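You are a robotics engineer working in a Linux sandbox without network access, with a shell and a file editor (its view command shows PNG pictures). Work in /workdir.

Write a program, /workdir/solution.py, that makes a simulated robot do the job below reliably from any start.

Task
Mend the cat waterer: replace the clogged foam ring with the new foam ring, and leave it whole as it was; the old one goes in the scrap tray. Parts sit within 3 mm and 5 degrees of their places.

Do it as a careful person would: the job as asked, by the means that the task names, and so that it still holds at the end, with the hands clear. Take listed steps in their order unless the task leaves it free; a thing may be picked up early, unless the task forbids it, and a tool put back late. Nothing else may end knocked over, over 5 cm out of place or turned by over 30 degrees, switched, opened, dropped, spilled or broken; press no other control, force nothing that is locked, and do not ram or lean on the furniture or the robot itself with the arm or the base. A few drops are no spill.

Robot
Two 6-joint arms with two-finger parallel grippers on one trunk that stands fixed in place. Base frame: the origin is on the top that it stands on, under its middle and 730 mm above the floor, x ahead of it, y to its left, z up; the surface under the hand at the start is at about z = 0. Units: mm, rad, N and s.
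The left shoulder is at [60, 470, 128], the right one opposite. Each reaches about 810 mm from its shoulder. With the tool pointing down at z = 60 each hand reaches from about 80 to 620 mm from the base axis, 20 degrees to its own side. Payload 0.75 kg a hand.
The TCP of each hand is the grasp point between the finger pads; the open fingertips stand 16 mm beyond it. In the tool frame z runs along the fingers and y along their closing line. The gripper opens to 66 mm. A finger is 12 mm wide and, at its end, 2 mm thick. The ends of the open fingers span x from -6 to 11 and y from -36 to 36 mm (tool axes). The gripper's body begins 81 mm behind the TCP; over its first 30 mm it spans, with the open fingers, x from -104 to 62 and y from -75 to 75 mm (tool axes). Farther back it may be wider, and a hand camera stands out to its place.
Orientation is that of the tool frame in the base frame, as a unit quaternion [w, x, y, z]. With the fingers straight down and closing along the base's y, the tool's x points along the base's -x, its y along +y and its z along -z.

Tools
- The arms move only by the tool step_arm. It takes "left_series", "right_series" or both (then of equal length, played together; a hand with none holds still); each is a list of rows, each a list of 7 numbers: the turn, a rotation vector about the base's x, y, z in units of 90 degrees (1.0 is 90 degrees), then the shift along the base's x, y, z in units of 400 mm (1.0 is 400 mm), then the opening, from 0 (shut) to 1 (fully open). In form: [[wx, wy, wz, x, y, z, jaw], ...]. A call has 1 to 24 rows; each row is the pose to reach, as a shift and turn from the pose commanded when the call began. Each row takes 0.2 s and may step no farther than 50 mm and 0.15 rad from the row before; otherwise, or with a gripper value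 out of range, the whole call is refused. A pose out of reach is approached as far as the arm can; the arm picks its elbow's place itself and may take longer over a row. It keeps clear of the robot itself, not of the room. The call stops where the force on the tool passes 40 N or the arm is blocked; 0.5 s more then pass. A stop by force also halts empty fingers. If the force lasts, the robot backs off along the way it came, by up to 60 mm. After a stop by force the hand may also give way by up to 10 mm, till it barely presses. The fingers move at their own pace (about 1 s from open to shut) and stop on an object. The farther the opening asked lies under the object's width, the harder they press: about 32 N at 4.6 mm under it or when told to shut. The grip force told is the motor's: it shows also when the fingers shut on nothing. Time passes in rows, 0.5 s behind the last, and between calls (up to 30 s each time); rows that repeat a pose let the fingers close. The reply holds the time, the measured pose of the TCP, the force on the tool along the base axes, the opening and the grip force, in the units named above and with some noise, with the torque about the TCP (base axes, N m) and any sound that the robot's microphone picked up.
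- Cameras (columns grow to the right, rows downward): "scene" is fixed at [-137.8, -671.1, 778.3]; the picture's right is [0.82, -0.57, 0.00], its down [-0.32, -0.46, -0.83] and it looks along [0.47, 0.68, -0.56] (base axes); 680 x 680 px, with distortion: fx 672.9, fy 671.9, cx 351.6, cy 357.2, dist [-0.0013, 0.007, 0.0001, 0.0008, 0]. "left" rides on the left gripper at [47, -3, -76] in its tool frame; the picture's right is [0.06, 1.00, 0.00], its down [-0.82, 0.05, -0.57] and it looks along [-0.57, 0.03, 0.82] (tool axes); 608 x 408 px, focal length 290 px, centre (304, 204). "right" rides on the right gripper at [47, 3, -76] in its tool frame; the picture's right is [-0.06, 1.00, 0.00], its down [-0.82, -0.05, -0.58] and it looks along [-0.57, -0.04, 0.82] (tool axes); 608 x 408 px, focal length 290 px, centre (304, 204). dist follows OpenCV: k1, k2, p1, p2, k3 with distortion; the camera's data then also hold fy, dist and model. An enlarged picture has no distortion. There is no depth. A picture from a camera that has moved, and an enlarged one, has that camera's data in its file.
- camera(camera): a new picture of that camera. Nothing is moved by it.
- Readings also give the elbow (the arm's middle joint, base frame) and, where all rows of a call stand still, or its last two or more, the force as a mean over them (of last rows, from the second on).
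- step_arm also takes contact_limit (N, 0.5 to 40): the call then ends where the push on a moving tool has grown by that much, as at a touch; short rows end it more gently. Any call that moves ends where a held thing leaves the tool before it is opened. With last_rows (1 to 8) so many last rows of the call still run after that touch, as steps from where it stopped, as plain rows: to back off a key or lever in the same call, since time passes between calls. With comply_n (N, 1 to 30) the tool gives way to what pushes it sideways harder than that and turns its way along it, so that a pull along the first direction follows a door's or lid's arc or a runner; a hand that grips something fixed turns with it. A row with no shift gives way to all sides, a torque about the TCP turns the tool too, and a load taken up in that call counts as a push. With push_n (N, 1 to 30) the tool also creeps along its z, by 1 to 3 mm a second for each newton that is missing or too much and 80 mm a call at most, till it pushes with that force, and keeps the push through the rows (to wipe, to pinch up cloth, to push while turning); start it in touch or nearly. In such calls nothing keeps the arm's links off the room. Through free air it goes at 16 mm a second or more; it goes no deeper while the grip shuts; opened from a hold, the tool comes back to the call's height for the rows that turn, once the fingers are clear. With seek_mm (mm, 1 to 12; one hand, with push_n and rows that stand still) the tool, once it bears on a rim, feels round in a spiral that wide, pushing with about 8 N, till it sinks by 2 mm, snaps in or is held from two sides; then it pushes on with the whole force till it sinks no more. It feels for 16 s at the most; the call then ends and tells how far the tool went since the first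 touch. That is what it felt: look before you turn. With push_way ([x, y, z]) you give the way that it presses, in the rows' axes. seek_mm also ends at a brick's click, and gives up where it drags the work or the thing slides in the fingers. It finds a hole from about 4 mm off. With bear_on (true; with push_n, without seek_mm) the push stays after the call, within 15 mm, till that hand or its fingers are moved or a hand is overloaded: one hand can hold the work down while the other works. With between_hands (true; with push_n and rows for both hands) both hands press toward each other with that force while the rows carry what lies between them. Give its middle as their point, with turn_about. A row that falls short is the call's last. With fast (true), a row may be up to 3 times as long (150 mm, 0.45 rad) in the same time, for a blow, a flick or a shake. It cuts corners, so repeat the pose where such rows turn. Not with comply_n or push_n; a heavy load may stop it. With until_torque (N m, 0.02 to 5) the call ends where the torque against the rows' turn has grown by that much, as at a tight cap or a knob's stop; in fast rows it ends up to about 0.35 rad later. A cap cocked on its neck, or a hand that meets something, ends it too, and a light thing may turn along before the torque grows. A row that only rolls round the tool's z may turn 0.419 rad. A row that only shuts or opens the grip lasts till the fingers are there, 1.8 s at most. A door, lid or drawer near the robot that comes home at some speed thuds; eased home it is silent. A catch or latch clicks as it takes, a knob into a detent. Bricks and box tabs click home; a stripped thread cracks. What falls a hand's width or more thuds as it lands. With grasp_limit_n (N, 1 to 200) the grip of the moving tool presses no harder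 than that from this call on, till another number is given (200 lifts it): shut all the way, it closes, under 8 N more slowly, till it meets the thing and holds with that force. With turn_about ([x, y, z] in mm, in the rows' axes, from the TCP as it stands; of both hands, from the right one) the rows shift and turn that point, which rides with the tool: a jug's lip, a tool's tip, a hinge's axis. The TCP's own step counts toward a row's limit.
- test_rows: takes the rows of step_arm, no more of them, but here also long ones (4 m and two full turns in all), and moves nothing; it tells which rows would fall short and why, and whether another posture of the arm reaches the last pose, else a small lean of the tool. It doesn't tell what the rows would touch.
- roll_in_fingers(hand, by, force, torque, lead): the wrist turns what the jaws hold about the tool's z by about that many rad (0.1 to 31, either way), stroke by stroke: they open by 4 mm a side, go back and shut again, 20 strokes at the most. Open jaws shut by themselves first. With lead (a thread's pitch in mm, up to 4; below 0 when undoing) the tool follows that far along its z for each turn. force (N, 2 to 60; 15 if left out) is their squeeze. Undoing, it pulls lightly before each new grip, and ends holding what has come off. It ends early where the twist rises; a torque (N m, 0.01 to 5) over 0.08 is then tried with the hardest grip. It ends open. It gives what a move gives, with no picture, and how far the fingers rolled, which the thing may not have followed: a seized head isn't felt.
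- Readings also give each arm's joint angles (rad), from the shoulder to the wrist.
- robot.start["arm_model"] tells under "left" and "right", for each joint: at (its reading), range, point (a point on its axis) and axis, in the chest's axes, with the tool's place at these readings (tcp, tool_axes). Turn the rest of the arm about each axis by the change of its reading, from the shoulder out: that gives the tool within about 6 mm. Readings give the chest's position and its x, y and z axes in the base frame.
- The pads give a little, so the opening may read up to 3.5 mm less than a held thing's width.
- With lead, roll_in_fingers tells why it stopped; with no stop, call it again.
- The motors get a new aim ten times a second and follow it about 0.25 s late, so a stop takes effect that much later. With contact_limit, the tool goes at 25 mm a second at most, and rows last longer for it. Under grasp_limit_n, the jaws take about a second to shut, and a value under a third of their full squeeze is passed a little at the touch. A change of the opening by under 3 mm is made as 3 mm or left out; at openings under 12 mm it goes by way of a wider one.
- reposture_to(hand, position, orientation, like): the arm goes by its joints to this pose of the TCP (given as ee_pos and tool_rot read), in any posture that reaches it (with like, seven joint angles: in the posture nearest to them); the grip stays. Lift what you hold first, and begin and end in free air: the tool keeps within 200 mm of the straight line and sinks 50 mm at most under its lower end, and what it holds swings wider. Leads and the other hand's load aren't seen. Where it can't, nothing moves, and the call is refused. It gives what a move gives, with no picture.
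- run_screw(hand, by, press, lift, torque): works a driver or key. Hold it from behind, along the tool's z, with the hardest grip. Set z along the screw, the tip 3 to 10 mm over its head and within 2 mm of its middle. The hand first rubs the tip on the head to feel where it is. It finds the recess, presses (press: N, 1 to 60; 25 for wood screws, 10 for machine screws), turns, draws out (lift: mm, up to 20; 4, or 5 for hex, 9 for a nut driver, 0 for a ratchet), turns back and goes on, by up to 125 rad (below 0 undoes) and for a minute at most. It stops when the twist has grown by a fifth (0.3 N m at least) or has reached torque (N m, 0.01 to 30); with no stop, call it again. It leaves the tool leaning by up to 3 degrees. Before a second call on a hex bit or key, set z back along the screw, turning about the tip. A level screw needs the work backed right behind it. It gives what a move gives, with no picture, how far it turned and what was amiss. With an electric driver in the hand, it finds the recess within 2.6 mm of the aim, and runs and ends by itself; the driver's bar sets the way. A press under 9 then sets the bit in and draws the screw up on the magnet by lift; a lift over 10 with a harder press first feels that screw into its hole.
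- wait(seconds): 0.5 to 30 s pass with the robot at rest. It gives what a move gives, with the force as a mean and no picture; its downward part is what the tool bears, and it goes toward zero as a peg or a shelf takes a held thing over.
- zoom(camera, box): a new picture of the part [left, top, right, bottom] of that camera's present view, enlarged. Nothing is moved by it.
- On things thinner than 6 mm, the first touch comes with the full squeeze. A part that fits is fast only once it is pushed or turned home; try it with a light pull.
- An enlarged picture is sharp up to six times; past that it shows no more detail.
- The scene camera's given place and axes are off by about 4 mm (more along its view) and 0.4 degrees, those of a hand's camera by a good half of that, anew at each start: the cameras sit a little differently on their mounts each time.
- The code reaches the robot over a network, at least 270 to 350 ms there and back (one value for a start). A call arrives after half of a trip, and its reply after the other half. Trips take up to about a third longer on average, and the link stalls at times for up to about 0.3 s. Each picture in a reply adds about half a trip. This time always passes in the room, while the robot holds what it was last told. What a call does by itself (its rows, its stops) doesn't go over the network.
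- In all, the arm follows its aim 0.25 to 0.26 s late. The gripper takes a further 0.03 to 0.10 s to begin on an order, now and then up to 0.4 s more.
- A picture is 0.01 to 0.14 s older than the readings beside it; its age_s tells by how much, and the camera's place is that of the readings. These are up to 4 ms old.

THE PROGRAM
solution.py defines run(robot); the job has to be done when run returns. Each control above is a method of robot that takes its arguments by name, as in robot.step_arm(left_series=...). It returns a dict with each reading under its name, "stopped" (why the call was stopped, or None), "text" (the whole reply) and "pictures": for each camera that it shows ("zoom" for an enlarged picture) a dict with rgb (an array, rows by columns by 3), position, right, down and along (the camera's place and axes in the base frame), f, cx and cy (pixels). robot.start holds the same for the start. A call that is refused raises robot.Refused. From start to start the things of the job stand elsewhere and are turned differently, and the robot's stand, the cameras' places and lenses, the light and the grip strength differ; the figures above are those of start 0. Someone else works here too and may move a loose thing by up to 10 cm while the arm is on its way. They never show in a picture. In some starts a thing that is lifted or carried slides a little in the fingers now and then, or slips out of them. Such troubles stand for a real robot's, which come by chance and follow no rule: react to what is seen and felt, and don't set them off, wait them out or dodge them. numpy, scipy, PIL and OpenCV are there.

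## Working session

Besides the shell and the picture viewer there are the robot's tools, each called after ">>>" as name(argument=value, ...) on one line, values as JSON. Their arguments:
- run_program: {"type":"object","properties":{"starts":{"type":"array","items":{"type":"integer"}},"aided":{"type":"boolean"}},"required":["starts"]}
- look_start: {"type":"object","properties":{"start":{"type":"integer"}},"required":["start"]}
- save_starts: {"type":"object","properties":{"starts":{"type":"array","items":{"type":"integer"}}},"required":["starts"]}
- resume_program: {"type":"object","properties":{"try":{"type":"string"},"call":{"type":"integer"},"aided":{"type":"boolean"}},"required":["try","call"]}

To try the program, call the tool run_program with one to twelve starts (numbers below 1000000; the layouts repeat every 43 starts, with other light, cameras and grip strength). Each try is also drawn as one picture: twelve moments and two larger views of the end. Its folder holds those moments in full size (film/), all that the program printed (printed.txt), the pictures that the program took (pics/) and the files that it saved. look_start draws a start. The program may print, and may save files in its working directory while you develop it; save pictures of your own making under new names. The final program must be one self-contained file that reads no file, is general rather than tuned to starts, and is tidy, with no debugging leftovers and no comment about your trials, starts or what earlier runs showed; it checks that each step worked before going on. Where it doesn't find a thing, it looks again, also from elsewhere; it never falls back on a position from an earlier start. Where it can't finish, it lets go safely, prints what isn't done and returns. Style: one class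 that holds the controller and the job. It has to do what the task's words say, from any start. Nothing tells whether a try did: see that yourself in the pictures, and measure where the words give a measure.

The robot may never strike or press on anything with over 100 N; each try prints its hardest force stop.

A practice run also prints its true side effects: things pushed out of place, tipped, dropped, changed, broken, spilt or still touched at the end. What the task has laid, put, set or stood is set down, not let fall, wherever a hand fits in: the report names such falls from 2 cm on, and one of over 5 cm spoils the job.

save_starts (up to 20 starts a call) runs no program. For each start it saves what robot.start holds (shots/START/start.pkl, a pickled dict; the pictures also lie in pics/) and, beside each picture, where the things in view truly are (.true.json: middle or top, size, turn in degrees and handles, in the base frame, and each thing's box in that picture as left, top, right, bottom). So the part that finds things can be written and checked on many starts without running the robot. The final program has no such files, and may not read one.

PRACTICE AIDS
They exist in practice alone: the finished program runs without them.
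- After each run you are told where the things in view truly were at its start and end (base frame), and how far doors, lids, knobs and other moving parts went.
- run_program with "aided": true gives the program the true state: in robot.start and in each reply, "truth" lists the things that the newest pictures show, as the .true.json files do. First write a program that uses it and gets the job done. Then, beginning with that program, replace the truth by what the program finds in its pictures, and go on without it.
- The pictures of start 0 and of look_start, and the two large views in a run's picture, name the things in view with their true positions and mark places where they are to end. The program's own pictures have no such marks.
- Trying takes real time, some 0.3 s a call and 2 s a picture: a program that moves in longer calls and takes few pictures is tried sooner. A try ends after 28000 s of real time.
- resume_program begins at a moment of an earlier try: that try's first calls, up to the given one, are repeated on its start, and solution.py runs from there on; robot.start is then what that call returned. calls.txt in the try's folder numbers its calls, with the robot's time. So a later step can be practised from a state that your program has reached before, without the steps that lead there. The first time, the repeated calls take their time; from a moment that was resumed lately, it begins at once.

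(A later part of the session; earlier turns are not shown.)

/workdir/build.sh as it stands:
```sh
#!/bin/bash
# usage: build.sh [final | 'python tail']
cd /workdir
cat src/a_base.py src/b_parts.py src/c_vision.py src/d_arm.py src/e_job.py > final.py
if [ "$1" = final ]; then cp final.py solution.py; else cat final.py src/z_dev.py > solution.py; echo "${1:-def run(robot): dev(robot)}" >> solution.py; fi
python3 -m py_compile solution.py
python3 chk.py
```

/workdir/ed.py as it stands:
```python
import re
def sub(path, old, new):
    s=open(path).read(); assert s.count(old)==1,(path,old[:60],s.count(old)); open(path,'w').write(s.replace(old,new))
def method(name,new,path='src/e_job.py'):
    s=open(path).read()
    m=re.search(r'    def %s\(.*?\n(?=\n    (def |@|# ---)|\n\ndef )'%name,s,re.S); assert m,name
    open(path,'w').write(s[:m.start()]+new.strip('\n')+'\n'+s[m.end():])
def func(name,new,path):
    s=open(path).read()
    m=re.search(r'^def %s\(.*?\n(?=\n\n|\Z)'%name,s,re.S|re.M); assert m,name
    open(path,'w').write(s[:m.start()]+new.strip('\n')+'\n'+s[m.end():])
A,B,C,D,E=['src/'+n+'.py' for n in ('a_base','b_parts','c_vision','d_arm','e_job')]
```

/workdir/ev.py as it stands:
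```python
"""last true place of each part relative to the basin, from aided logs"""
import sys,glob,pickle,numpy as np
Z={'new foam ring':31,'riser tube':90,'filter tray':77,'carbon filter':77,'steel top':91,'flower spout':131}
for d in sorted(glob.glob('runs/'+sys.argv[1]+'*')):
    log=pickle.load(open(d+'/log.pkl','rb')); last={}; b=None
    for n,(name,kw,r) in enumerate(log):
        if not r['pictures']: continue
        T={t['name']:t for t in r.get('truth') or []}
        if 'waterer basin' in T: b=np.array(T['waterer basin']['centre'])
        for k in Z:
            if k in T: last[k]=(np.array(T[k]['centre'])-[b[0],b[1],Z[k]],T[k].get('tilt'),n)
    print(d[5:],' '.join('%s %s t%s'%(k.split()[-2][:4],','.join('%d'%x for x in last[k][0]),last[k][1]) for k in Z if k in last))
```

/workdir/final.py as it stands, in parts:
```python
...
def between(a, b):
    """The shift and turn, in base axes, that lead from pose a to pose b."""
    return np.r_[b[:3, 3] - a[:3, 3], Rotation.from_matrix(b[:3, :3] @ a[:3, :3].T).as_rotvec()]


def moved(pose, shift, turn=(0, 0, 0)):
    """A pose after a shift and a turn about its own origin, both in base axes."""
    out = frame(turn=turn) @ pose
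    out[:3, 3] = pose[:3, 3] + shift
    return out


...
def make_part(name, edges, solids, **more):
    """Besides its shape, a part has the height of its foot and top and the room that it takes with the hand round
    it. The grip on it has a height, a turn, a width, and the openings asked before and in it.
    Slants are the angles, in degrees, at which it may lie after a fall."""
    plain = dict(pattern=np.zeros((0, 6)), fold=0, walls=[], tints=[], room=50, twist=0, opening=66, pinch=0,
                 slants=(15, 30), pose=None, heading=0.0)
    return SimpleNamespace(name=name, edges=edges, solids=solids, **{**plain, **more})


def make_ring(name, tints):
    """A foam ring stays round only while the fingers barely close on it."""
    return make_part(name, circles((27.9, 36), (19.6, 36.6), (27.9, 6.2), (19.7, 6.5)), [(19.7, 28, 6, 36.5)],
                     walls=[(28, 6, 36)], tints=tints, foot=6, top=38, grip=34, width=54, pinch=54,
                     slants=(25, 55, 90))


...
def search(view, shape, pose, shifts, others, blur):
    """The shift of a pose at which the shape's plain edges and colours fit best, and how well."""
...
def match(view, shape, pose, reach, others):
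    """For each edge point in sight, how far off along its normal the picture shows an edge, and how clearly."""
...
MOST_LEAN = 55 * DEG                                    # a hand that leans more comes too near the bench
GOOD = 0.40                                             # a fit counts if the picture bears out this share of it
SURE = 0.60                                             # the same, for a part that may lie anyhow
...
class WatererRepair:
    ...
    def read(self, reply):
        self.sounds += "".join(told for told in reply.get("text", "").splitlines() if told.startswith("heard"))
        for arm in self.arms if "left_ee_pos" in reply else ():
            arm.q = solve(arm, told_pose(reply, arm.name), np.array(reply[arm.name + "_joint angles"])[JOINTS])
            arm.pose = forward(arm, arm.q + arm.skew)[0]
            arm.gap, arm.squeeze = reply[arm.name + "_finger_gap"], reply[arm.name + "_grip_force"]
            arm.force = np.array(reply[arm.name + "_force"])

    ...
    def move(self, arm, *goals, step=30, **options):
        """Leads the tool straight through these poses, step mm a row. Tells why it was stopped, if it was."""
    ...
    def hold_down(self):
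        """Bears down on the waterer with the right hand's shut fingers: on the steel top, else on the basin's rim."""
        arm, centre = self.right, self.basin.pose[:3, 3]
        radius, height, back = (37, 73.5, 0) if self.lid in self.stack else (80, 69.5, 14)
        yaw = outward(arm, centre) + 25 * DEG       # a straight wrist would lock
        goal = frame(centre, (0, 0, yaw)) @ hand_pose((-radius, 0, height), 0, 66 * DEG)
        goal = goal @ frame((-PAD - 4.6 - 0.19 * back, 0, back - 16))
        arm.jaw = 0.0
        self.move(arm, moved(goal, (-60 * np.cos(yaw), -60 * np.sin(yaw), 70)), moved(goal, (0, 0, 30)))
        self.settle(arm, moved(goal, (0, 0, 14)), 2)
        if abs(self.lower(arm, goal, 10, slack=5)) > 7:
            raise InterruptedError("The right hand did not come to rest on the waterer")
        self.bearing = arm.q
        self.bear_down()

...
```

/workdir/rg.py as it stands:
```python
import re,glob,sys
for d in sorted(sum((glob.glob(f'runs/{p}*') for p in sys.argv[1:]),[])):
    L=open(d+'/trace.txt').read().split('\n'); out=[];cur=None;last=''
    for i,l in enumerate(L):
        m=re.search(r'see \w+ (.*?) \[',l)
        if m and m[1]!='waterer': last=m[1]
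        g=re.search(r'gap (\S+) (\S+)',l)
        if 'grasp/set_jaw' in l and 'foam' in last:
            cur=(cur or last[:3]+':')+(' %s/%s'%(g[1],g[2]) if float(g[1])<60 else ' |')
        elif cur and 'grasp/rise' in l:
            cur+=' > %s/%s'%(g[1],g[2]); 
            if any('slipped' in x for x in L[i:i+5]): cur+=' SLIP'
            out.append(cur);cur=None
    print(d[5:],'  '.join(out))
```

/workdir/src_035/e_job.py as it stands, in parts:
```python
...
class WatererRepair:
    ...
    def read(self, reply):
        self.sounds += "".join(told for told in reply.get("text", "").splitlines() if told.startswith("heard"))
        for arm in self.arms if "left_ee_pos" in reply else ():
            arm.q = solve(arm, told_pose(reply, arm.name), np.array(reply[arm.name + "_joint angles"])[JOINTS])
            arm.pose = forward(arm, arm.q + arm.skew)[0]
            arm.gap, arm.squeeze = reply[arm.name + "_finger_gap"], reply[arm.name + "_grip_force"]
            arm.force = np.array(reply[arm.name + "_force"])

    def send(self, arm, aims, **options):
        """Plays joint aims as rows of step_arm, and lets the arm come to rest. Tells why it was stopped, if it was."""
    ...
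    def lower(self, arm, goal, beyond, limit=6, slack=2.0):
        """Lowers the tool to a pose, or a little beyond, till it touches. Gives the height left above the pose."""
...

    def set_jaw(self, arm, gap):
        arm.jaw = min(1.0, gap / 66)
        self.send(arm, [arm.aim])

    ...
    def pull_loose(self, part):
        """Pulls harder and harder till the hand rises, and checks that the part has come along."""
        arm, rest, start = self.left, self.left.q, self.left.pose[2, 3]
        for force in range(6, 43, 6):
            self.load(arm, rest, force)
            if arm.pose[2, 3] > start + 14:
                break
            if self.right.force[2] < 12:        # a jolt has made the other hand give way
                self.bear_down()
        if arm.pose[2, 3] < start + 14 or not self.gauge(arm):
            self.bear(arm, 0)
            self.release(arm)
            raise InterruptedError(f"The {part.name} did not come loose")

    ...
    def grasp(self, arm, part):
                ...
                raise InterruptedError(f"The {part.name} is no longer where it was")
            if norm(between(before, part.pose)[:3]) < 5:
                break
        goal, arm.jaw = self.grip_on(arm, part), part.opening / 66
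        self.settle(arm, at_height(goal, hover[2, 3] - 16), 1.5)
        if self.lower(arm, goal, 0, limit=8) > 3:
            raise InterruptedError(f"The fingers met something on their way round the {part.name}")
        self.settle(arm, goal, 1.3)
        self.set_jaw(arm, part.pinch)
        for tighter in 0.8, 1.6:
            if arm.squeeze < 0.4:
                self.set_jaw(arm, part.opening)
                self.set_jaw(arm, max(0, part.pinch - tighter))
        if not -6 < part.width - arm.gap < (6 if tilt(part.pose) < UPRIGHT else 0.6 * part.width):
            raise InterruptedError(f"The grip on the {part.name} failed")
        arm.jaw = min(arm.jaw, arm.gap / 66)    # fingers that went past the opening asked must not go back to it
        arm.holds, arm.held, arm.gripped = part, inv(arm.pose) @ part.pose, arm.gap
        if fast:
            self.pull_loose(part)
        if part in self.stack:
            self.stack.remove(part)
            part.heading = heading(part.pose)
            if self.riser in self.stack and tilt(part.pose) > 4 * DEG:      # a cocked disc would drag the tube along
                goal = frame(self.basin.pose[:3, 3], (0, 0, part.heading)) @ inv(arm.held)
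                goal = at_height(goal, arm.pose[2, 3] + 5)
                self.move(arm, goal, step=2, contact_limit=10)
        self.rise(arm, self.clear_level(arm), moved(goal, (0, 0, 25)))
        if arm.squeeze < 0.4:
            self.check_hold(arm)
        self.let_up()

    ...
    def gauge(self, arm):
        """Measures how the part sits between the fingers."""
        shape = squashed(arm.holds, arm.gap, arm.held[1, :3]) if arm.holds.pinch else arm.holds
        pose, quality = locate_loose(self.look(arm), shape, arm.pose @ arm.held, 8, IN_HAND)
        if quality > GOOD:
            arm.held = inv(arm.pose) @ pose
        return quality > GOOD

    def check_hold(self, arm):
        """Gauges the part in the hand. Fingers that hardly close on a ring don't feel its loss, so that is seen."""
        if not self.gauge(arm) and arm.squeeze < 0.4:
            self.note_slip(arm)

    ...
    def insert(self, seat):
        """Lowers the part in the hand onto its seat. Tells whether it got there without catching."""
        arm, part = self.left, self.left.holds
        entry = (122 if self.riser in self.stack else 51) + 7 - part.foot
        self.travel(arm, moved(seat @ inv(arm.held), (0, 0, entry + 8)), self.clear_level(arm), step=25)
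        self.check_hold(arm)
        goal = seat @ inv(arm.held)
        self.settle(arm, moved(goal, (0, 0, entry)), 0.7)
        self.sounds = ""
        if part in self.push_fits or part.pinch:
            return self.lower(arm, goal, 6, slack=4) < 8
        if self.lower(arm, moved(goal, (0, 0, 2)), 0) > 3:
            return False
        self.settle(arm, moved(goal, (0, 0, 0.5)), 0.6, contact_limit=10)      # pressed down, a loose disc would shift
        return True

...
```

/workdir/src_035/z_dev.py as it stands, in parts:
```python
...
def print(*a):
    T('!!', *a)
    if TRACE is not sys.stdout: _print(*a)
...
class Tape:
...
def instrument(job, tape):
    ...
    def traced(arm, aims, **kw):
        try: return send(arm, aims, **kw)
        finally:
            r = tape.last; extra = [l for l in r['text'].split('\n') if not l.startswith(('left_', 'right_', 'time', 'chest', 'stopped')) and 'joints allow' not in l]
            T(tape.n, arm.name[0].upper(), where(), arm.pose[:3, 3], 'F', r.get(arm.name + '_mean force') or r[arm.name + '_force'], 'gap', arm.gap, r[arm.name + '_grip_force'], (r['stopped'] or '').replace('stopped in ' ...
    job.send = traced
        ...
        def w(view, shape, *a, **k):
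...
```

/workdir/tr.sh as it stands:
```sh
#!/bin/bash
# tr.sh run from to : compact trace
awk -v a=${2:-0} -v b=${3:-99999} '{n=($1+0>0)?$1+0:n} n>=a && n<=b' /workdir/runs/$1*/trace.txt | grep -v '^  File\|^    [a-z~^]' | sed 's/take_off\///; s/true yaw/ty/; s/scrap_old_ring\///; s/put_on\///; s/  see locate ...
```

```bash
cd /workdir && cat > pi.py <<'E'
import re,glob,sys
import numpy as np
for d in sorted(sum((glob.glob(f'runs/{p}*') for p in sys.argv[1:]),[])):
    try: L=open(d+'/trace.txt').read().split('\n')
    except FileNotFoundError: continue
    last='';out=[];unit=False;ref=None
    for l in L:
        m=re.search(r'see \w+ (.*?) \[(.*?)\]',l)
        if m and m[1]!='waterer':
            last=m[1]; p=np.array(m[2].split(),float)
            if last=='riser tube' and np.hypot(p[0]-360,p[1]-175)>80 and p[2]<20: unit=p[2]>-15
            if out and ref is not None and last in('riser tube','pump'): out.append('=> off %.1f,%.1f'%tuple(p[:2]-w[:2])); ref=None
        elif m: w=np.array(m[2].split(),float)
        m=re.match(r'\d+ L (\S+) \[(.*?)\] F \[(.*?)\]',l)
        if m and (last=='pump' or last=='riser tube' and unit) and 'put_in' in m[1]:
            p=np.array(m[2].split(),float); F=np.array(m[3].split(','),float)
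            if 'insert/settle' in m[1] or 'insert/travel' in m[1]: ref=p
            elif ref is not None and ('lower' in m[1] or 'load' in m[1]):
                u=(ref[:2]-[60,470]); u/=np.linalg.norm(u); e=p[:2]-ref[:2]
                out.append('%s r%.1f t%.1f z%.1f F%.0f%s'%('\n  LOW' if 'lower' in m[1] else '|',e@u,e@[-u[1],u[0]],p[2],F[2],' SNAP' if 'snap' in l else ''))
    if out: print(d[5:],*out)
E
python3 pi.py 029 031 034 035; ./tr.sh 035_start41 241 290 | grep -v 'see wat\|ref wat'
```

```text
031_start31 
  LOW r1.7 t0.2 z118.0 F-1 | r-0.0 t-1.3 z119.5 F-2 | r0.3 t-1.7 z118.0 F4 | r0.3 t-1.8 z117.5 F13 | r0.4 t-0.8 z116.4 F19 SNAP => off -0.3,0.0
034_start31 
  LOW r0.8 t-1.5 z116.6 F5 | r0.4 t-1.3 z116.5 F11 | r0.2 t-0.7 z115.2 F15 SNAP => off -0.5,0.0
034_start38 
  LOW r-0.5 t-1.4 z42.7 F6 | r-1.7 t-1.3 z42.7 F9 | r-1.7 t-1.4 z42.5 F15 | r-1.9 t-1.5 z42.4 F18 | r-1.1 t-2.0 z41.4 F22 SNAP => off -0.4,0.0
035_start41 
  LOW r-4.4 t0.1 z118.3 F-1 | r-6.4 t0.2 z116.8 F11 | r-7.1 t0.2 z116.4 F16 | r-7.6 t-0.4 z116.2 F21 | r-7.6 t-0.4 z116.0 F25 | r-7.6 t-0.5 z112.1 F27 => off -3.1,6.0 => off 0.6,1.1 
  LOW r0.6 t-0.4 z116.5 F1 | r-1.2 t-1.4 z115.8 F11 | r-1.4 t-1.7 z115.6 F16 | r-1.7 t-1.7 z115.6 F20 | r-1.3 t-1.8 z114.5 F24 SNAP => off -0.1,-0.1
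241 see riser tube [356. 160.6 7.9] [0. -0. 0.] q 0.76 
242 L take/grasp/settle [358. 161.8 143.3] F [0.59, -0.81, 1.58] gap 36.0 0.0 
243 L take/grasp/lower [358.8 160.7 117.3] F [0.42, -0.67, 1.81] gap 36.0 0.1 
244 L take/grasp/set_jaw [359. 160.6 116.7] F [0.43, -0.19, 1.89] gap 14.6 33.2 
245 L take/grasp/pull_loose/load [359.2 159.9 122.3] F [0.36, -0.74, -2.4] gap 14.6 32.9 
246 L take/grasp/pull_loose/load [361.6 157.6 131.6] F [0.01, 0.25, -2.98] gap 14.6 33.4 
247 see riser tube [361.4 154.5 22.3] [-1.6 -1.4 0.1] q 0.68 
248 L take/grasp/rise [359.3 159.3 210.3] F [-2.98, 3.42, -2.73] gap 14.6 32.6 
249 R take/grasp/let_up/load [359.4 79. 90.3] F [-0.01, 1.63, 4.72] gap 0.0 25.5 
250 R take/grasp/let_up [359. 76.3 102.2] F [-0.48, -0.29, -1.76] gap 0.0 25.7 
251 R take/grasp/let_up/make_way_for/travel [312.8 -173. 249.7] F [2.57, 1.78, 1.04] gap 65.9 0.0 
252 L put_aside/stand_at/set_down/travel [292.9 0.5 138.7] F [3.48, -6.68, 0.35] gap 14.6 33.2 
253 see riser tube [291.2 0.8 30.4] [0.1 -0.9 -0.3] q 0.68 
254 L put_aside/stand_at/set_down [292. 0. 120.6] F [0.78, -1.09, 0.56] gap 14.6 33.1 
255 L put_aside/stand_at/set_down/lower [291.8 1.7 110.9] F [-2.6, 3.7, -1.8] gap 14.6 33.2 row 5: touch
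256 L put_aside/stand_at/set_down/release/set_jaw [291.8 1.5 116. ] F [-2.33, 4.88, -1.44] gap 35.5 0.1 
257 L put_aside/stand_at/set_down/release/rise [292.8 0.1 161.8] F [-3.18, 6.31, -1.85] gap 35.5 0.1 
258 see riser tube [288.3 2.2 2.9] [0. -0.2 -0.2] q 0.62 
259 L find/travel [320.6 155.8 138.7] F [0.7, -0.87, 1.41] gap 65.4 0.0 
260 see new foam ring [360.9 155.2 7.6] [0.1 0.1 -0. ] q 0.81 
261 L take/find/travel [248.8 1.9 195.2] F [-1.77, 5.2, -1.96] gap 65.4 0.0 
262 see riser tube [288.2 2. 3.4] [-0. -0.3 -0.4] q 0.68 
263 L take/grasp/travel [289.4 2.1 157.6] F [3.11, -6.2, 1.4] gap 65.4 0.0 
264 see riser tube [288.3 2.2 3. ] [-0. -0.2 -0.5] q 0.73 
265 L take/grasp/settle [291.1 2.1 139. ] F [0.46, -0.84, 1.67] gap 35.5 0.0 
266 L take/grasp/lower [291.1 2.4 110.8] F [0.47, -0.99, 1.56] gap 35.5 0.2 
267 L take/grasp/set_jaw [290.6 3.1 109.4] F [0.03, -0.95, 1.59] gap 14.6 33.6 
268 L take/grasp/rise [292.3 1.2 207.2] F [-2.68, 5.84, -3.59] gap 14.6 32.4 
269 L put_in/insert/travel [364.4 156.9 179.2] F [0.72, -1.2, 0.19] gap 14.6 33.1 
270 see riser tube [360.5 155.5 72.1] [-1. 0.5 0.1] q 0.66 
271 L put_in/insert/settle [363. 155.4 166.7] F [0.97, -0.68, 0.52] gap 14.6 32.9 
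272 L put_in/insert/settle [363.4 155.1 165.8] F [-3.07, 3.07, -2.52] gap 14.6 33.1 
273 L put_in/insert/settle [364.3 154.7 166.8] F [-2.08, 1.97, -2.02] gap 14.6 32.7 
274 L put_in/insert/lower [364.4 154. 116.5] F [-0.2, 0.4, 1.1] gap 14.6 33.0 row 17: touch
275 L put_in/push_home/load [362.4 154.6 115.8] F [-1.09, -0.23, 11.23] gap 14.6 33.2 
276 L put_in/push_home/load [362.1 154.5 115.6] F [0.07, -0.92, 16.09] gap 14.6 32.8 
277 L put_in/push_home/load [361.9 154.8 115.6] F [0.06, -1.2, 20.31] gap 14.6 33.1 
278 L put_in/push_home/load [362.1 154.4 114.5] F [1.15, -1.63, 24.03] gap 14.6 33.2 heard: snap
279 L put_in/push_home/bear [362.1 154.5 114.7] F [-0.04, -0.49, 14.79] gap 14.6 33.2 
280 L put_in/push_home/bear [362.3 154.4 114.9] F [-1.47, 1.56, 2.93] gap 14.6 33.3 
281 L put_in/release/set_jaw [362.1 154.6 113.9] F [-2.15, 2.22, 0.43] gap 35.5 0.0 
282 L put_in/release/rise [361.6 154.6 169.3] F [-0.21, 0.03, -1.97] gap 35.5 0.0 
283 L put_in/sits/find/travel [319.7 151.8 208.1] F [2.53, -3.19, 1.99] gap 65.4 0.1 
284 see riser tube [359.8 154.6 7.8] [0. 0.2 0. ] q 0.60 
284 see riser tube [359.8 154.6 7.3] [-0. 0.3 0. ] q 0.59 
285 L take/find/travel [185. 282.6 137.7] F [0.53, 0.13, 1.49] gap 65.4 0.2 
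286 see filter tray [226.5 279.6 -40.7] [-0. -0.1 -9.6] q 0.83 
287 L take/grasp/travel [229. 280.3 84.9] F [0.12, -0.72, 1.36] gap 65.4 0.1 
288 see filter tray [226.4 280. -41.3] [0. 0.1 -9.6] q 0.85 
289 L take/grasp/settle [230. 279.5 70.7] F [0.28, -0.27, 1.69] gap 51.5 0.0 
290 L take/grasp/lower [228.2 279. 40.5] F [-0.33, -0.38, 1.55] gap 51.5 0.0 
```

```bash
cd /workdir && grep -n 'pinch\|check_hold\|squeeze' src/*.py | cut -c1-170; cat > e1.py <<'E'
from ed import *
sub(B,'''round
    it. The grip on it has a height, a turn, a width, and the openings asked before and in it.
''','''round
    it. The grip on it has a height, a turn and a width, and the fingers come at it with a given opening.
''')
sub(B,'opening=66, pinch=0,','opening=66, soft=False,')
sub(B,'''    """A foam ring stays round only while the fingers barely close on it."""
''','')
sub(B,'width=54, pinch=54,','width=53, soft=True,')
sub(E,'''    def set_jaw(self, arm, gap):
        arm.jaw = min(1.0, gap / 66)
        self.send(arm, [arm.aim])''','''    def set_jaw(self, arm, gap, **options):
        arm.jaw = min(1.0, gap / 66)
        self.send(arm, [arm.aim], **options)''')
sub(E,'''        self.set_jaw(arm, part.pinch)
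        for tighter in 0.8, 1.6:
            if arm.squeeze < 0.4:
                self.set_jaw(arm, part.opening)
                self.set_jaw(arm, max(0, part.pinch - tighter))
''','''        self.set_jaw(arm, 0, grasp_limit_n=1 if part.soft else 200)     # a foam ring stays round only in a light grip
''')
sub(E,'''        arm.jaw = min(arm.jaw, arm.gap / 66)    # fingers that went past the opening asked must not go back to it
''','')
sub(E,'''        if arm.squeeze < 0.4:
            self.check_hold(arm)
''','')
method('check_hold','')
s=open(E).read().replace('self.check_hold(arm)','self.gauge(arm)').replace('arm.holds.pinch','arm.holds.soft'); open(E,'w').write(s)
sub(E,'''            arm.gap, arm.squeeze = reply[arm.name + "_finger_gap"], reply[arm.name + "_grip_force"]
            arm.force = np.array(reply[arm.name + "_force"])''','''            arm.gap, arm.force = reply[arm.name + "_finger_gap"], np.array(reply[arm.name + "_force"])''')
sub(E,'''        if part in self.push_fits or part.pinch:
            return self.lower(arm, goal, 6, slack=4) < 8
''','''        if part in self.push_fits or part.soft:
            guided = self.pump in self.stack or self.riser in self.stack
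            return self.lower(arm, goal, 6, slack=4) < 8 and (guided or norm(between(arm.pose, goal)[:2]) < 2.5)
''')
sub('src/z_dev.py',"'gap', arm.gap,","'gap', arm.gap,")
E
python3 e1.py; ./build.sh; grep -n 'def gauge' -A12 src/e_job.py
```

```text
src/b_parts.py:40:    plain = dict(pattern=np.zeros((0, 6)), fold=0, walls=[], tints=[], room=50, twist=0, opening=66, pinch=0,
src/b_parts.py:48:                     walls=[(28, 6, 36)], tints=tints, foot=6, top=38, grip=34, width=54, pinch=54,
src/e_job.py:42:            arm.gap, arm.squeeze = reply[arm.name + "_finger_gap"], reply[arm.name + "_grip_force"]
src/e_job.py:461:        self.set_jaw(arm, part.pinch)
src/e_job.py:463:            if arm.squeeze < 0.4:
src/e_job.py:465:                self.set_jaw(arm, max(0, part.pinch - tighter))
src/e_job.py:480:        if arm.squeeze < 0.4:
src/e_job.py:481:            self.check_hold(arm)
src/e_job.py:520:        shape = squashed(arm.holds, arm.gap, arm.held[1, :3]) if arm.holds.pinch else arm.holds
src/e_job.py:526:    def check_hold(self, arm):
src/e_job.py:528:        if not self.gauge(arm) and arm.squeeze < 0.4:
src/e_job.py:543:        self.check_hold(arm)
src/e_job.py:607:        self.check_hold(arm)
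src/e_job.py:611:        if part in self.push_fits or part.pinch:
510:    def gauge(self, arm):
511-        """Measures how the part sits between the fingers."""
512-        shape = squashed(arm.holds, arm.gap, arm.held[1, :3]) if arm.holds.soft else arm.holds
513-        pose, quality = locate_loose(self.look(arm), shape, arm.pose @ arm.held, 8, IN_HAND)
514-        if quality > GOOD:
515-            arm.held = inv(arm.pose) @ pose
516-        return quality > GOOD
517-
518-
519-
520-    def release(self, arm):
521-        """Opens the fingers and draws them straight up, clear of the part."""
522-        part, arm.holds = arm.holds, None
```

```bash
cd /workdir && cat > e1.py <<'E'
from ed import *
sub(E,'''        return quality > GOOD



    def release''','''        return quality > GOOD

    def release''')
sub(E,'''        arm.jaw = 0.0
        self.move(arm, moved(goal, (-60''','''        self.set_jaw(arm, 0, grasp_limit_n=FIRM)
        self.move(arm, moved(goal, (-60''')
sub(E,'''grasp_limit_n=1 if part.soft else 200)     # a foam ring stays round only in a light grip''','''grasp_limit_n=LIGHT if part.soft else FIRM)''')
sub(E,'''GOOD = 0.40 ''','''LIGHT, FIRM = 1, 200                                    # limits of the grip, N: a foam ring has to stay round
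GOOD = 0.40 ''')
E
python3 e1.py; ./build.sh
```

```text
(no output)
```

>>> run_program(starts=[41,43,45,48], aided=true)

```text
start 41: the program ran to its end; ended at 780 s after 347 calls; force stops 0; side effects: none; picture: runs/039_start41/film.png
truly, at the start (base frame, mm): new foam ring middle [250.0, -82.0, 25.0], turned 126.0 degrees; filter tray middle [360.0, 150.0, 77.0], turned -90.0 degrees; carbon filter middle [360.0, 150.0, 77.0], turned -90.0 degrees; steel top middle [360.0, 150.0, 91.0], turned -90.0 degrees; riser tube middle [360.0, 150.0, 90.0], turned -90.0 degrees; flower spout middle [360.0, 150.0, 131.0], turned -90.0 degrees; scrap top [310.0, 420.0, 13.0], turned -90.0 degrees; scrap tray middle [310.0, 420.0, 22.0], turned -90.0 degrees; red shorts middle [304.0, -429.0, 34.0], its own corners (two of the hem, then the upper outer ends) [[258.0, -419.0, 1.0], [267.0, -548.0, 1.0], [371.0, -547.0, 5.0], [397.0, -399.0, 2.0]], the middle of its top edge [324.0, -505.0, 1.0], 18% lying open; waterer basin middle [360.0, 150.0, 44.0], turned -90.0 degrees; grey project board middle [360.0, 150.0, 5.0], turned -90.0 degrees; address label middle [240.0, 660.0, 77.0], turned -90.0 degrees; label feeder middle [266.0, 660.0, 40.0], turned -90.0 degrees; toy fish middle [97.0, 615.0, 13.0], turned -5.0 degrees; cat waterer leaflet middle [657.0, 150.0, 133.0], turned -90.0 degrees
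truly, at the end (base frame, mm): filter tray middle [362.0, 151.0, 77.0], turned -88.0 degrees; carbon filter middle [362.0, 151.0, 77.0], turned -90.0 degrees; steel top middle [362.0, 151.0, 91.0], turned -90.0 degrees; flower spout middle [361.0, 151.0, 131.0], turned -90.0 degrees; clogged foam ring middle [309.0, 418.0, 29.0], turned -87.0 degrees; scrap top [310.0, 420.0, 13.0], turned -90.0 degrees; scrap tray middle [310.0, 420.0, 22.0], turned -90.0 degrees; red shorts middle [304.0, -429.0, 34.0], its own corners (two of the hem, then the upper outer ends) [[258.0, -419.0, 1.0], [267.0, -548.0, 1.0], [371.0, -547.0, 5.0], [397.0, -399.0, 2.0]], the middle of its top edge [324.0, -505.0, 1.0], 18% lying open; waterer basin middle [361.0, 151.0, 44.0], turned -91.0 degrees; grey project board middle [360.0, 150.0, 5.0], turned -90.0 degrees; address label middle [240.0, 660.0, 77.0], turned -90.0 degrees; label feeder middle [266.0, 660.0, 40.0], turned -90.0 degrees; cat waterer leaflet middle [657.0, 150.0, 133.0], turned -90.0 degrees; toy fish middle [97.0, 615.0, 13.0], turned -5.0 degrees
truly, parts that move: small brown carton right top flap turns from 90 (shut) to 0 (open) degrees: -0 at the start, -0 to -0 on the way, -0 at the end; small brown carton back top flap turns from 90 (shut) to 0 (open) degrees: 0 at the start, 0 to 0 on the way, 0 at the end
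The waterer is mended.
calls 347 time 779.9

start 43: the program ran to its end; ended at 666 s after 300 calls; force stops 0; side effects: none; picture: runs/039_start43/film.png
truly, at the start (base frame, mm): new foam ring middle [234.0, -57.0, 25.0], turned 121.0 degrees; filter tray middle [360.0, 150.0, 77.0], turned -90.0 degrees; carbon filter middle [360.0, 150.0, 77.0], turned -90.0 degrees; steel top middle [360.0, 150.0, 91.0], turned -90.0 degrees; riser tube middle [360.0, 150.0, 90.0], turned -90.0 degrees; flower spout middle [360.0, 150.0, 131.0], turned -90.0 degrees; scrap top [310.0, 420.0, 13.0], turned -90.0 degrees; scrap tray middle [310.0, 420.0, 22.0], turned -90.0 degrees; red shorts middle [304.0, -429.0, 34.0], its own corners (two of the hem, then the upper outer ends) [[258.0, -419.0, 1.0], [267.0, -548.0, 1.0], [371.0, -547.0, 5.0], [397.0, -399.0, 2.0]], the middle of its top edge [324.0, -505.0, 1.0], 18% lying open; address label middle [240.0, 660.0, 77.0], turned -90.0 degrees; label feeder middle [266.0, 660.0, 40.0], turned -90.0 degrees; waterer basin middle [360.0, 150.0, 44.0], turned -90.0 degrees; toy fish middle [97.0, 615.0, 13.0], turned -5.0 degrees; grey project board middle [360.0, 150.0, 5.0], turned -90.0 degrees; treat box middle [98.0, 705.0, 18.0], turned -87.0 degrees
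truly, at the end (base frame, mm): filter tray middle [360.0, 150.0, 77.0], turned -90.0 degrees; carbon filter middle [361.0, 151.0, 77.0], turned -90.0 degrees; steel top middle [361.0, 150.0, 91.0], turned -90.0 degrees; flower spout middle [360.0, 150.0, 131.0], turned -90.0 degrees; clogged foam ring middle [311.0, 417.0, 29.0], turned -95.0 degrees; scrap top [310.0, 417.0, 13.0], turned -90.0 degrees; red shorts middle [304.0, -429.0, 34.0], its own corners (two of the hem, then the upper outer ends) [[258.0, -419.0, 1.0], [267.0, -548.0, 1.0], [371.0, -547.0, 5.0], [397.0, -399.0, 2.0]], the middle of its top edge [324.0, -505.0, 1.0], 18% lying open; scrap tray middle [310.0, 417.0, 22.0], turned -90.0 degrees; address label middle [240.0, 660.0, 77.0], turned -90.0 degrees; label feeder middle [266.0, 660.0, 40.0], turned -90.0 degrees; waterer basin middle [360.0, 150.0, 44.0], turned -90.0 degrees; grey project board middle [360.0, 150.0, 5.0], turned -90.0 degrees; toy fish middle [97.0, 615.0, 13.0], turned -5.0 degrees
The waterer is mended.
calls 300 time 665.3

start 45: the program ran to its end; ended at 696 s after 324 calls; force stops 0; side effects: none; picture: runs/039_start45/film.png
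truly, at the start (base frame, mm): new foam ring middle [229.0, -66.0, 25.0], turned 131.0 degrees; filter tray middle [360.0, 150.0, 77.0], turned -90.0 degrees; carbon filter middle [360.0, 150.0, 77.0], turned -90.0 degrees; steel top middle [360.0, 150.0, 91.0], turned -90.0 degrees; riser tube middle [360.0, 150.0, 90.0], turned -90.0 degrees; flower spout middle [360.0, 150.0, 131.0], turned -90.0 degrees; scrap top [310.0, 420.0, 13.0], turned -90.0 degrees; red shorts middle [304.0, -429.0, 34.0], its own corners (two of the hem, then the upper outer ends) [[258.0, -419.0, 1.0], [267.0, -548.0, 1.0], [371.0, -547.0, 5.0], [397.0, -399.0, 2.0]], the middle of its top edge [324.0, -505.0, 1.0], 18% lying open; scrap tray middle [310.0, 420.0, 22.0], turned -90.0 degrees; address label middle [240.0, 660.0, 77.0], turned -90.0 degrees; label feeder middle [266.0, 660.0, 40.0], turned -90.0 degrees; waterer basin middle [360.0, 150.0, 44.0], turned -90.0 degrees; grey project board middle [360.0, 150.0, 5.0], turned -90.0 degrees; toy fish middle [97.0, 615.0, 13.0], turned -5.0 degrees
truly, at the end (base frame, mm): filter tray middle [360.0, 150.0, 77.0], turned -93.0 degrees; carbon filter middle [360.0, 150.0, 77.0], turned -90.0 degrees; steel top middle [361.0, 149.0, 91.0], turned -90.0 degrees; flower spout middle [360.0, 149.0, 131.0], turned -90.0 degrees; clogged foam ring middle [309.0, 423.0, 29.0], turned -91.0 degrees; scrap top [310.0, 424.0, 13.0], turned -90.0 degrees; red shorts middle [304.0, -429.0, 34.0], its own corners (two of the hem, then the upper outer ends) [[258.0, -419.0, 1.0], [267.0, -548.0, 1.0], [371.0, -547.0, 5.0], [397.0, -399.0, 2.0]], the middle of its top edge [324.0, -505.0, 1.0], 18% lying open; scrap tray middle [310.0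, 424.0, 22.0], turned -90.0 degrees; address label middle [240.0, 660.0, 77.0], turned -90.0 degrees; label feeder middle [266.0, 660.0, 40.0], turned -90.0 degrees; waterer basin middle [360.0, 149.0, 44.0], turned -90.0 degrees; toy fish middle [97.0, 615.0, 13.0], turned -5.0 degrees; grey project board middle [360.0, 150.0, 5.0], turned -90.0 degrees
The filter tray slipped from the fingers.
The new foam ring slipped from the fingers.
The waterer is mended.
calls 324 time 695.8

start 48: the program ran to its end; ended at 667 s after 298 calls; force stops 0; side effects: none; picture: runs/039_start48/film.png
truly, at the start (base frame, mm): new foam ring middle [232.0, -107.0, 25.0], turned 72.0 degrees; filter tray middle [360.0, 150.0, 77.0], turned -90.0 degrees; carbon filter middle [360.0, 150.0, 77.0], turned -90.0 degrees; steel top middle [360.0, 150.0, 91.0], turned -90.0 degrees; riser tube middle [360.0, 150.0, 90.0], turned -90.0 degrees; flower spout middle [360.0, 150.0, 131.0], turned -90.0 degrees; scrap top [310.0, 420.0, 13.0], turned -90.0 degrees; scrap tray middle [310.0, 420.0, 22.0], turned -90.0 degrees; red shorts middle [304.0, -429.0, 34.0], its own corners (two of the hem, then the upper outer ends) [[258.0, -419.0, 1.0], [267.0, -548.0, 1.0], [371.0, -547.0, 5.0], [397.0, -399.0, 2.0]], the middle of its top edge [324.0, -505.0, 1.0], 18% lying open; waterer basin middle [360.0, 150.0, 44.0], turned -90.0 degrees; grey project board middle [360.0, 150.0, 5.0], turned -90.0 degrees; address label middle [240.0, 660.0, 77.0], turned -90.0 degrees; label feeder middle [266.0, 660.0, 40.0], turned -90.0 degrees; cat waterer leaflet middle [657.0, 150.0, 133.0], turned -90.0 degrees
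truly, at the end (base frame, mm): filter tray middle [360.0, 149.0, 77.0], turned -89.0 degrees; carbon filter middle [361.0, 149.0, 77.0], turned -77.0 degrees; steel top middle [360.0, 150.0, 91.0], turned -90.0 degrees; flower spout middle [360.0, 150.0, 131.0], turned -89.0 degrees; clogged foam ring middle [309.0, 420.0, 29.0], turned -90.0 degrees; scrap top [310.0, 420.0, 13.0], turned -90.0 degrees; scrap tray middle [310.0, 420.0, 22.0], turned -90.0 degrees; red shorts middle [304.0, -429.0, 34.0], its own corners (two of the hem, then the upper outer ends) [[258.0, -419.0, 1.0], [267.0, -548.0, 1.0], [371.0, -547.0, 5.0], [397.0, -399.0, 2.0]], the middle of its top edge [324.0, -505.0, 1.0], 18% lying open; waterer basin middle [360.0, 150.0, 44.0], turned -90.0 degrees; grey project board middle [360.0, 150.0, 5.0], turned -90.0 degrees; address label middle [240.0, 660.0, 77.0], turned -90.0 degrees; label feeder middle [266.0, 660.0, 40.0], turned -90.0 degrees; cat waterer leaflet middle [657.0, 150.0, 133.0], turned -90.0 degrees
The waterer is mended.
calls 298 time 667.1
```

```bash
cd /workdir && python3 rg.py 039; python3 pi.py 039; for r in 41 43 45 48; do python3 ev.py 039_start$r; done; grep 'carbon filter' runs/039_start48/trace.txt | sed 's/  */ /g' | cut -c1-150; cat bm.py
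```

```text
039_start41 clo: 55.8/1.2 > 55.8/0.8  new: 52.2/0.5 > 51.5/1.2  new: 53.0/0.6 > 53.0/1.1
039_start43 clo: 55.9/1.0 > 55.9/0.8  new: 53.8/9.5 > 46.9/3.3  new: 54.1/0.8 > 50.4/1.5
039_start45 clo: 55.9/3.6 > 55.9/3.5  new: 54.3/0.7 > 54.3/0.9 SLIP  new: 50.1/8.7 > 47.6/2.5
039_start48 clo: 55.8/3.5 > 55.8/3.0  new: 50.2/4.9 > 48.8/1.2  new: 48.2/6.5 > 45.5/2.6
039_start41 
  LOW r-2.3 t-1.1 z41.8 F-2 | r-3.1 t-0.9 z41.2 F8 | r-3.2 t-1.0 z40.9 F14 | r-3.2 t-1.1 z40.7 F19 | r-2.6 t-1.1 z39.8 F21 SNAP => off -0.7,0.1
039_start41 foam 0,1,0 t0 rise 0,0,0 t0 filt 1,0,0 t0 carb 1,0,0 t0 stee 1,0,0 t0 flow 0,0,0 t0
039_start43 foam 0,0,0 t0 rise 0,0,0 t0 filt 0,0,0 t0 carb 1,1,0 t0 stee 1,0,0 t0 flow 0,0,0 t0
039_start45 foam -1,1,0 t0 rise 0,0,0 t0 filt 0,1,0 t0 carb 0,1,0 t0 stee 1,0,0 t0 flow 0,0,0 t0
039_start48 foam 0,1,0 t0 rise 0,0,0 t0 filt 0,-1,0 t0 carb 1,-1,0 t0 stee 0,0,0 t0 flow 0,0,0 t0
62 see locate carbon filter [355.3 148.2 10.4] [-0. -0.1 29.8] q 0.70 err [-4.8 -1.7 1.4] true yaw -90.0 tilt 0
64 see locate carbon filter [356.5 147.9 9.7] [ 0.1 -0.2 -30.1] q 0.66 err [-3.7 -2.2 0.7] true yaw -90.0 tilt 0
71 see locate carbon filter [249. 279.9 -6.9] [ -0.7 -0.3 -30. ] q 0.66 err [-3.4 -0.2 0.1] true yaw -90.0 tilt 1
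76 see locate carbon filter [250.3 280.3 -44.5] [ 0.1 -0. -30. ] q 0.73 err [-3.7 0.2 0.5] true yaw -90.0 tilt 0
225 see locate carbon filter [249.8 279.7 -43.7] [ 0.1 -0. -30.2] q 0.69 err [-4.3 -0.4 1.3] true yaw -90.0 tilt 0
227 see locate carbon filter [250. 280.1 -44.7] [ 0.1 0.1 -30. ] q 0.74 err [-4. -0. 0.3] true yaw -90.0 tilt 0
235 see locate carbon filter [358.5 146.8 83. ] [ 0.4 0. -30.2] q 0.64 err [-3.5 -1.7 -0. ] true yaw -90.0 tilt 0
243 see locate carbon filter [355.9 147.4 10.5] [ 0.1 -0. -18. ] q 0.67 err [-4.1 -1.7 1.5] true yaw -78.0 tilt 0
import pickle,glob,sys,re,numpy as np
for d in sorted(sum((glob.glob(f'runs/{p}*') for p in sys.argv[1:]),[])):
    L=pickle.load(open(d+'/log.pkl','rb')); W={}
    for l in open(d+'/trace.txt'):
        m=re.match(r'(\d+) ([LR]) (\S+)',l)
        if m: W[int(m[1])]=m[2]+' '+'/'.join(x for x in m[3].split('/')[-3:] if x!='move')
    last=None; out=[]
    for i,(n,k,o) in enumerate(L):
        for t in o.get('truth') or []:
            if 'basin' in t['name']:
                c=np.array(t['centre'][:2])
                if last is not None and np.linalg.norm(c-last)>1.5: out.append(f"{i} {W.get(i,n)} {(c-last).astype(int).tolist()}"); last=c
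                if last is None: last=c
    print(d[5:],'; '.join(out))
```

```bash
cd /workdir && ./tr.sh 039_start48 234 243 | grep -v 'see wat\|ref wat'; echo; grep -n 'new foam' runs/039_start48/trace.txt | cut -c1-12 | tr '\n' ' '; ./tr.sh 039_start48 168 182| grep -v 'see wat\|ref wat'; echo; ./tr.sh 039_start45 0 999 | grep -B8 'ring slipped' | grep -v 'see wat\|ref wat'; sed "s/'basin' in/'scrap tray' in/" bm.py > bs.py; python3 bs.py 039 034
```

```text
234 L put_in/insert/travel [362. 144. 166.8] F [-2.99, 3.57, -1.75] gap 40.3 32.9 
235 see carbon filter [358.5 146.8 83. ] [0.4 0. -30.2] q 0.64 err [-3.5 -1.7 -0. ] ty -90.0 tilt 0
236 L put_in/insert/settle [360.2 145.9 168.7] F [3.18, -3.66, 0.67] gap 40.3 33.2 
237 L put_in/insert/lower [358.8 148.3 94.5] F [0.26, -0.61, 1.26] gap 40.3 33.1 
238 L put_in/insert/settle [359.8 147.2 92.9] F [-2.9, 3.12, 1.24] gap 40.3 33.2 
239 L put_in/insert/settle [361. 146.3 92.5] F [-3.26, 2.82, 2.91] gap 40.3 32.6 
240 L put_in/release/set_jaw [362.7 146.6 91.7] F [-1.65, 1.63, 0.78] gap 62.4 0.1 
241 L put_in/release/rise [363.6 145.5 145.8] F [-0.16, -0.06, -1.88] gap 62.4 0.1 
242 L put_in/sits/find/travel [317.7 147.3 180.8] F [0.74, -1.27, 1.18] gap 66.0 0.1 
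243 see carbon filter [355.9 147.4 10.5] [0.1 -0. -18. ] q 0.67 err [-4.1 -1.7 1.5] ty -78.0 tilt 0

2:2   see lo 174:146   se 176:148   se 182:154   se 183:154   se 188:159   se 191:162   se 193:164   se 199:170   se 200:170   se 212:180   se 168 L take/grasp/rise [134.2 -51.6 134.9] F [-0.05, -0.02, -2.09] gap 45.5 2.6 
169 L put_in/insert/travel [359.3 151.4 103.8] F [0.31, -0.17, 1.52] gap 45.5 2.6 
170 see new foam ring [355.7 150.5 72.8] [-1. 0.8 1.6] q 0.59 err [-4. -2.1 -0.2] ty 77.0 tilt 1
170 see new foam ring [355.7 150.5 72.8] [-1.1 0.9 1.7] q 0.59 err [-4. -2.1 -0.2] ty 77.0 tilt 1
171 L put_in/insert/settle [359.6 148. 89.2] F [0.68, 0.01, 0.89] gap 45.5 3.0 
172 L put_in/insert/settle [359.4 149.3 89.5] F [-2.1, 2.32, -0.88] gap 45.5 3.3 
173 L put_in/insert/settle [361.8 148.5 93.2] F [-1.92, 1.66, -0.84] gap 45.5 2.5 
174 L put_in/insert/settle [359.5 147.3 90.9] F [0.43, -0.24, 1.14] gap 45.5 2.0 
175 L put_in/insert/lower [358.8 149. 66.8] F [1.0, -1.1, -2.1] gap 52.8 5.3 row 9: touch
176 L put_in/insert/lower [358.9 149.8 36.8] F [0.8, -1.4, -2.5] gap 54.1 2.2 row 11: touch
177 L put_in/release/set_jaw [357.8 150.8 37.6] F [-1.55, 1.19, -1.21] gap 66.0 0.1 
178 L put_in/release/rise [358.4 150.7 94.4] F [0.36, 0.04, -1.99] gap 66.0 0.0 
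179 L put_in/sits/find/travel [317. 148.4 132.7] F [0.15, -0.44, 1.09] gap 66.0 0.2 
180 see new foam ring [356.8 149.7 7.7] [-0.1 0.4 0. ] q 0.82 err [-3. -1.3 -1.3] ty 73.0 tilt 0
181 L take/find/travel [75.5 85.3 157.4] F [0.33, -0.74, 1.42] gap 66.0 0.1 
182 see riser tube [115.8 86.1 -40.3] [0.1 -0.2 -0. ] q 0.65 err [-2.4 -0. -1.8] ty -92.0 tilt 0

166 see new foam ring [232.2 -67.1 4.5] [-0.3 0.1 0. ] q 0.80 err [3.2 -1. 1.5] ty 131.0 tilt 0
167 R take/grasp/travel [235.3 -68.7 82.2] F [0.45, 0.99, 1.77] gap 66.0 0.2 
168 see new foam ring [232.3 -66.8 4.4] [-0.2 -0. 0.5] q 0.74 err [3.3 -0.8 1.4] ty 131.0 tilt 0
169 R take/grasp/settle [235.9 -66.8 67. ] F [0.55, 1.04, 1.59] gap 66.0 0.0 
170 R take/grasp/lower [234.3 -66.4 39.2] F [0.71, 1.07, 1.92] gap 66.0 0.1 
171 R take/grasp/set_jaw [234.7 -66.7 37.4] F [-0.21, -0.29, 0.81] gap 54.3 0.7 
172 R take/grasp/rise [235.5 -65.7 134.3] F [-0.11, -0.18, -2.48] gap 54.3 0.9 
173 R take/put_aside/stand_at/set_down/travel [291.9 -1.7 61.9] F [0.49, 1.4, 1.52] gap 38.0 0.1 row 10: the held thing left the tool; the comma
!! The new foam ring slipped from the fingers.
034_start28 
034_start31 
034_start35 
034_start38 
039_start41 
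039_start43 136 L set_down/release/set_jaw [0, -3]
039_start45 155 L set_down/release/set_jaw [0, 4]
039_start48 
```

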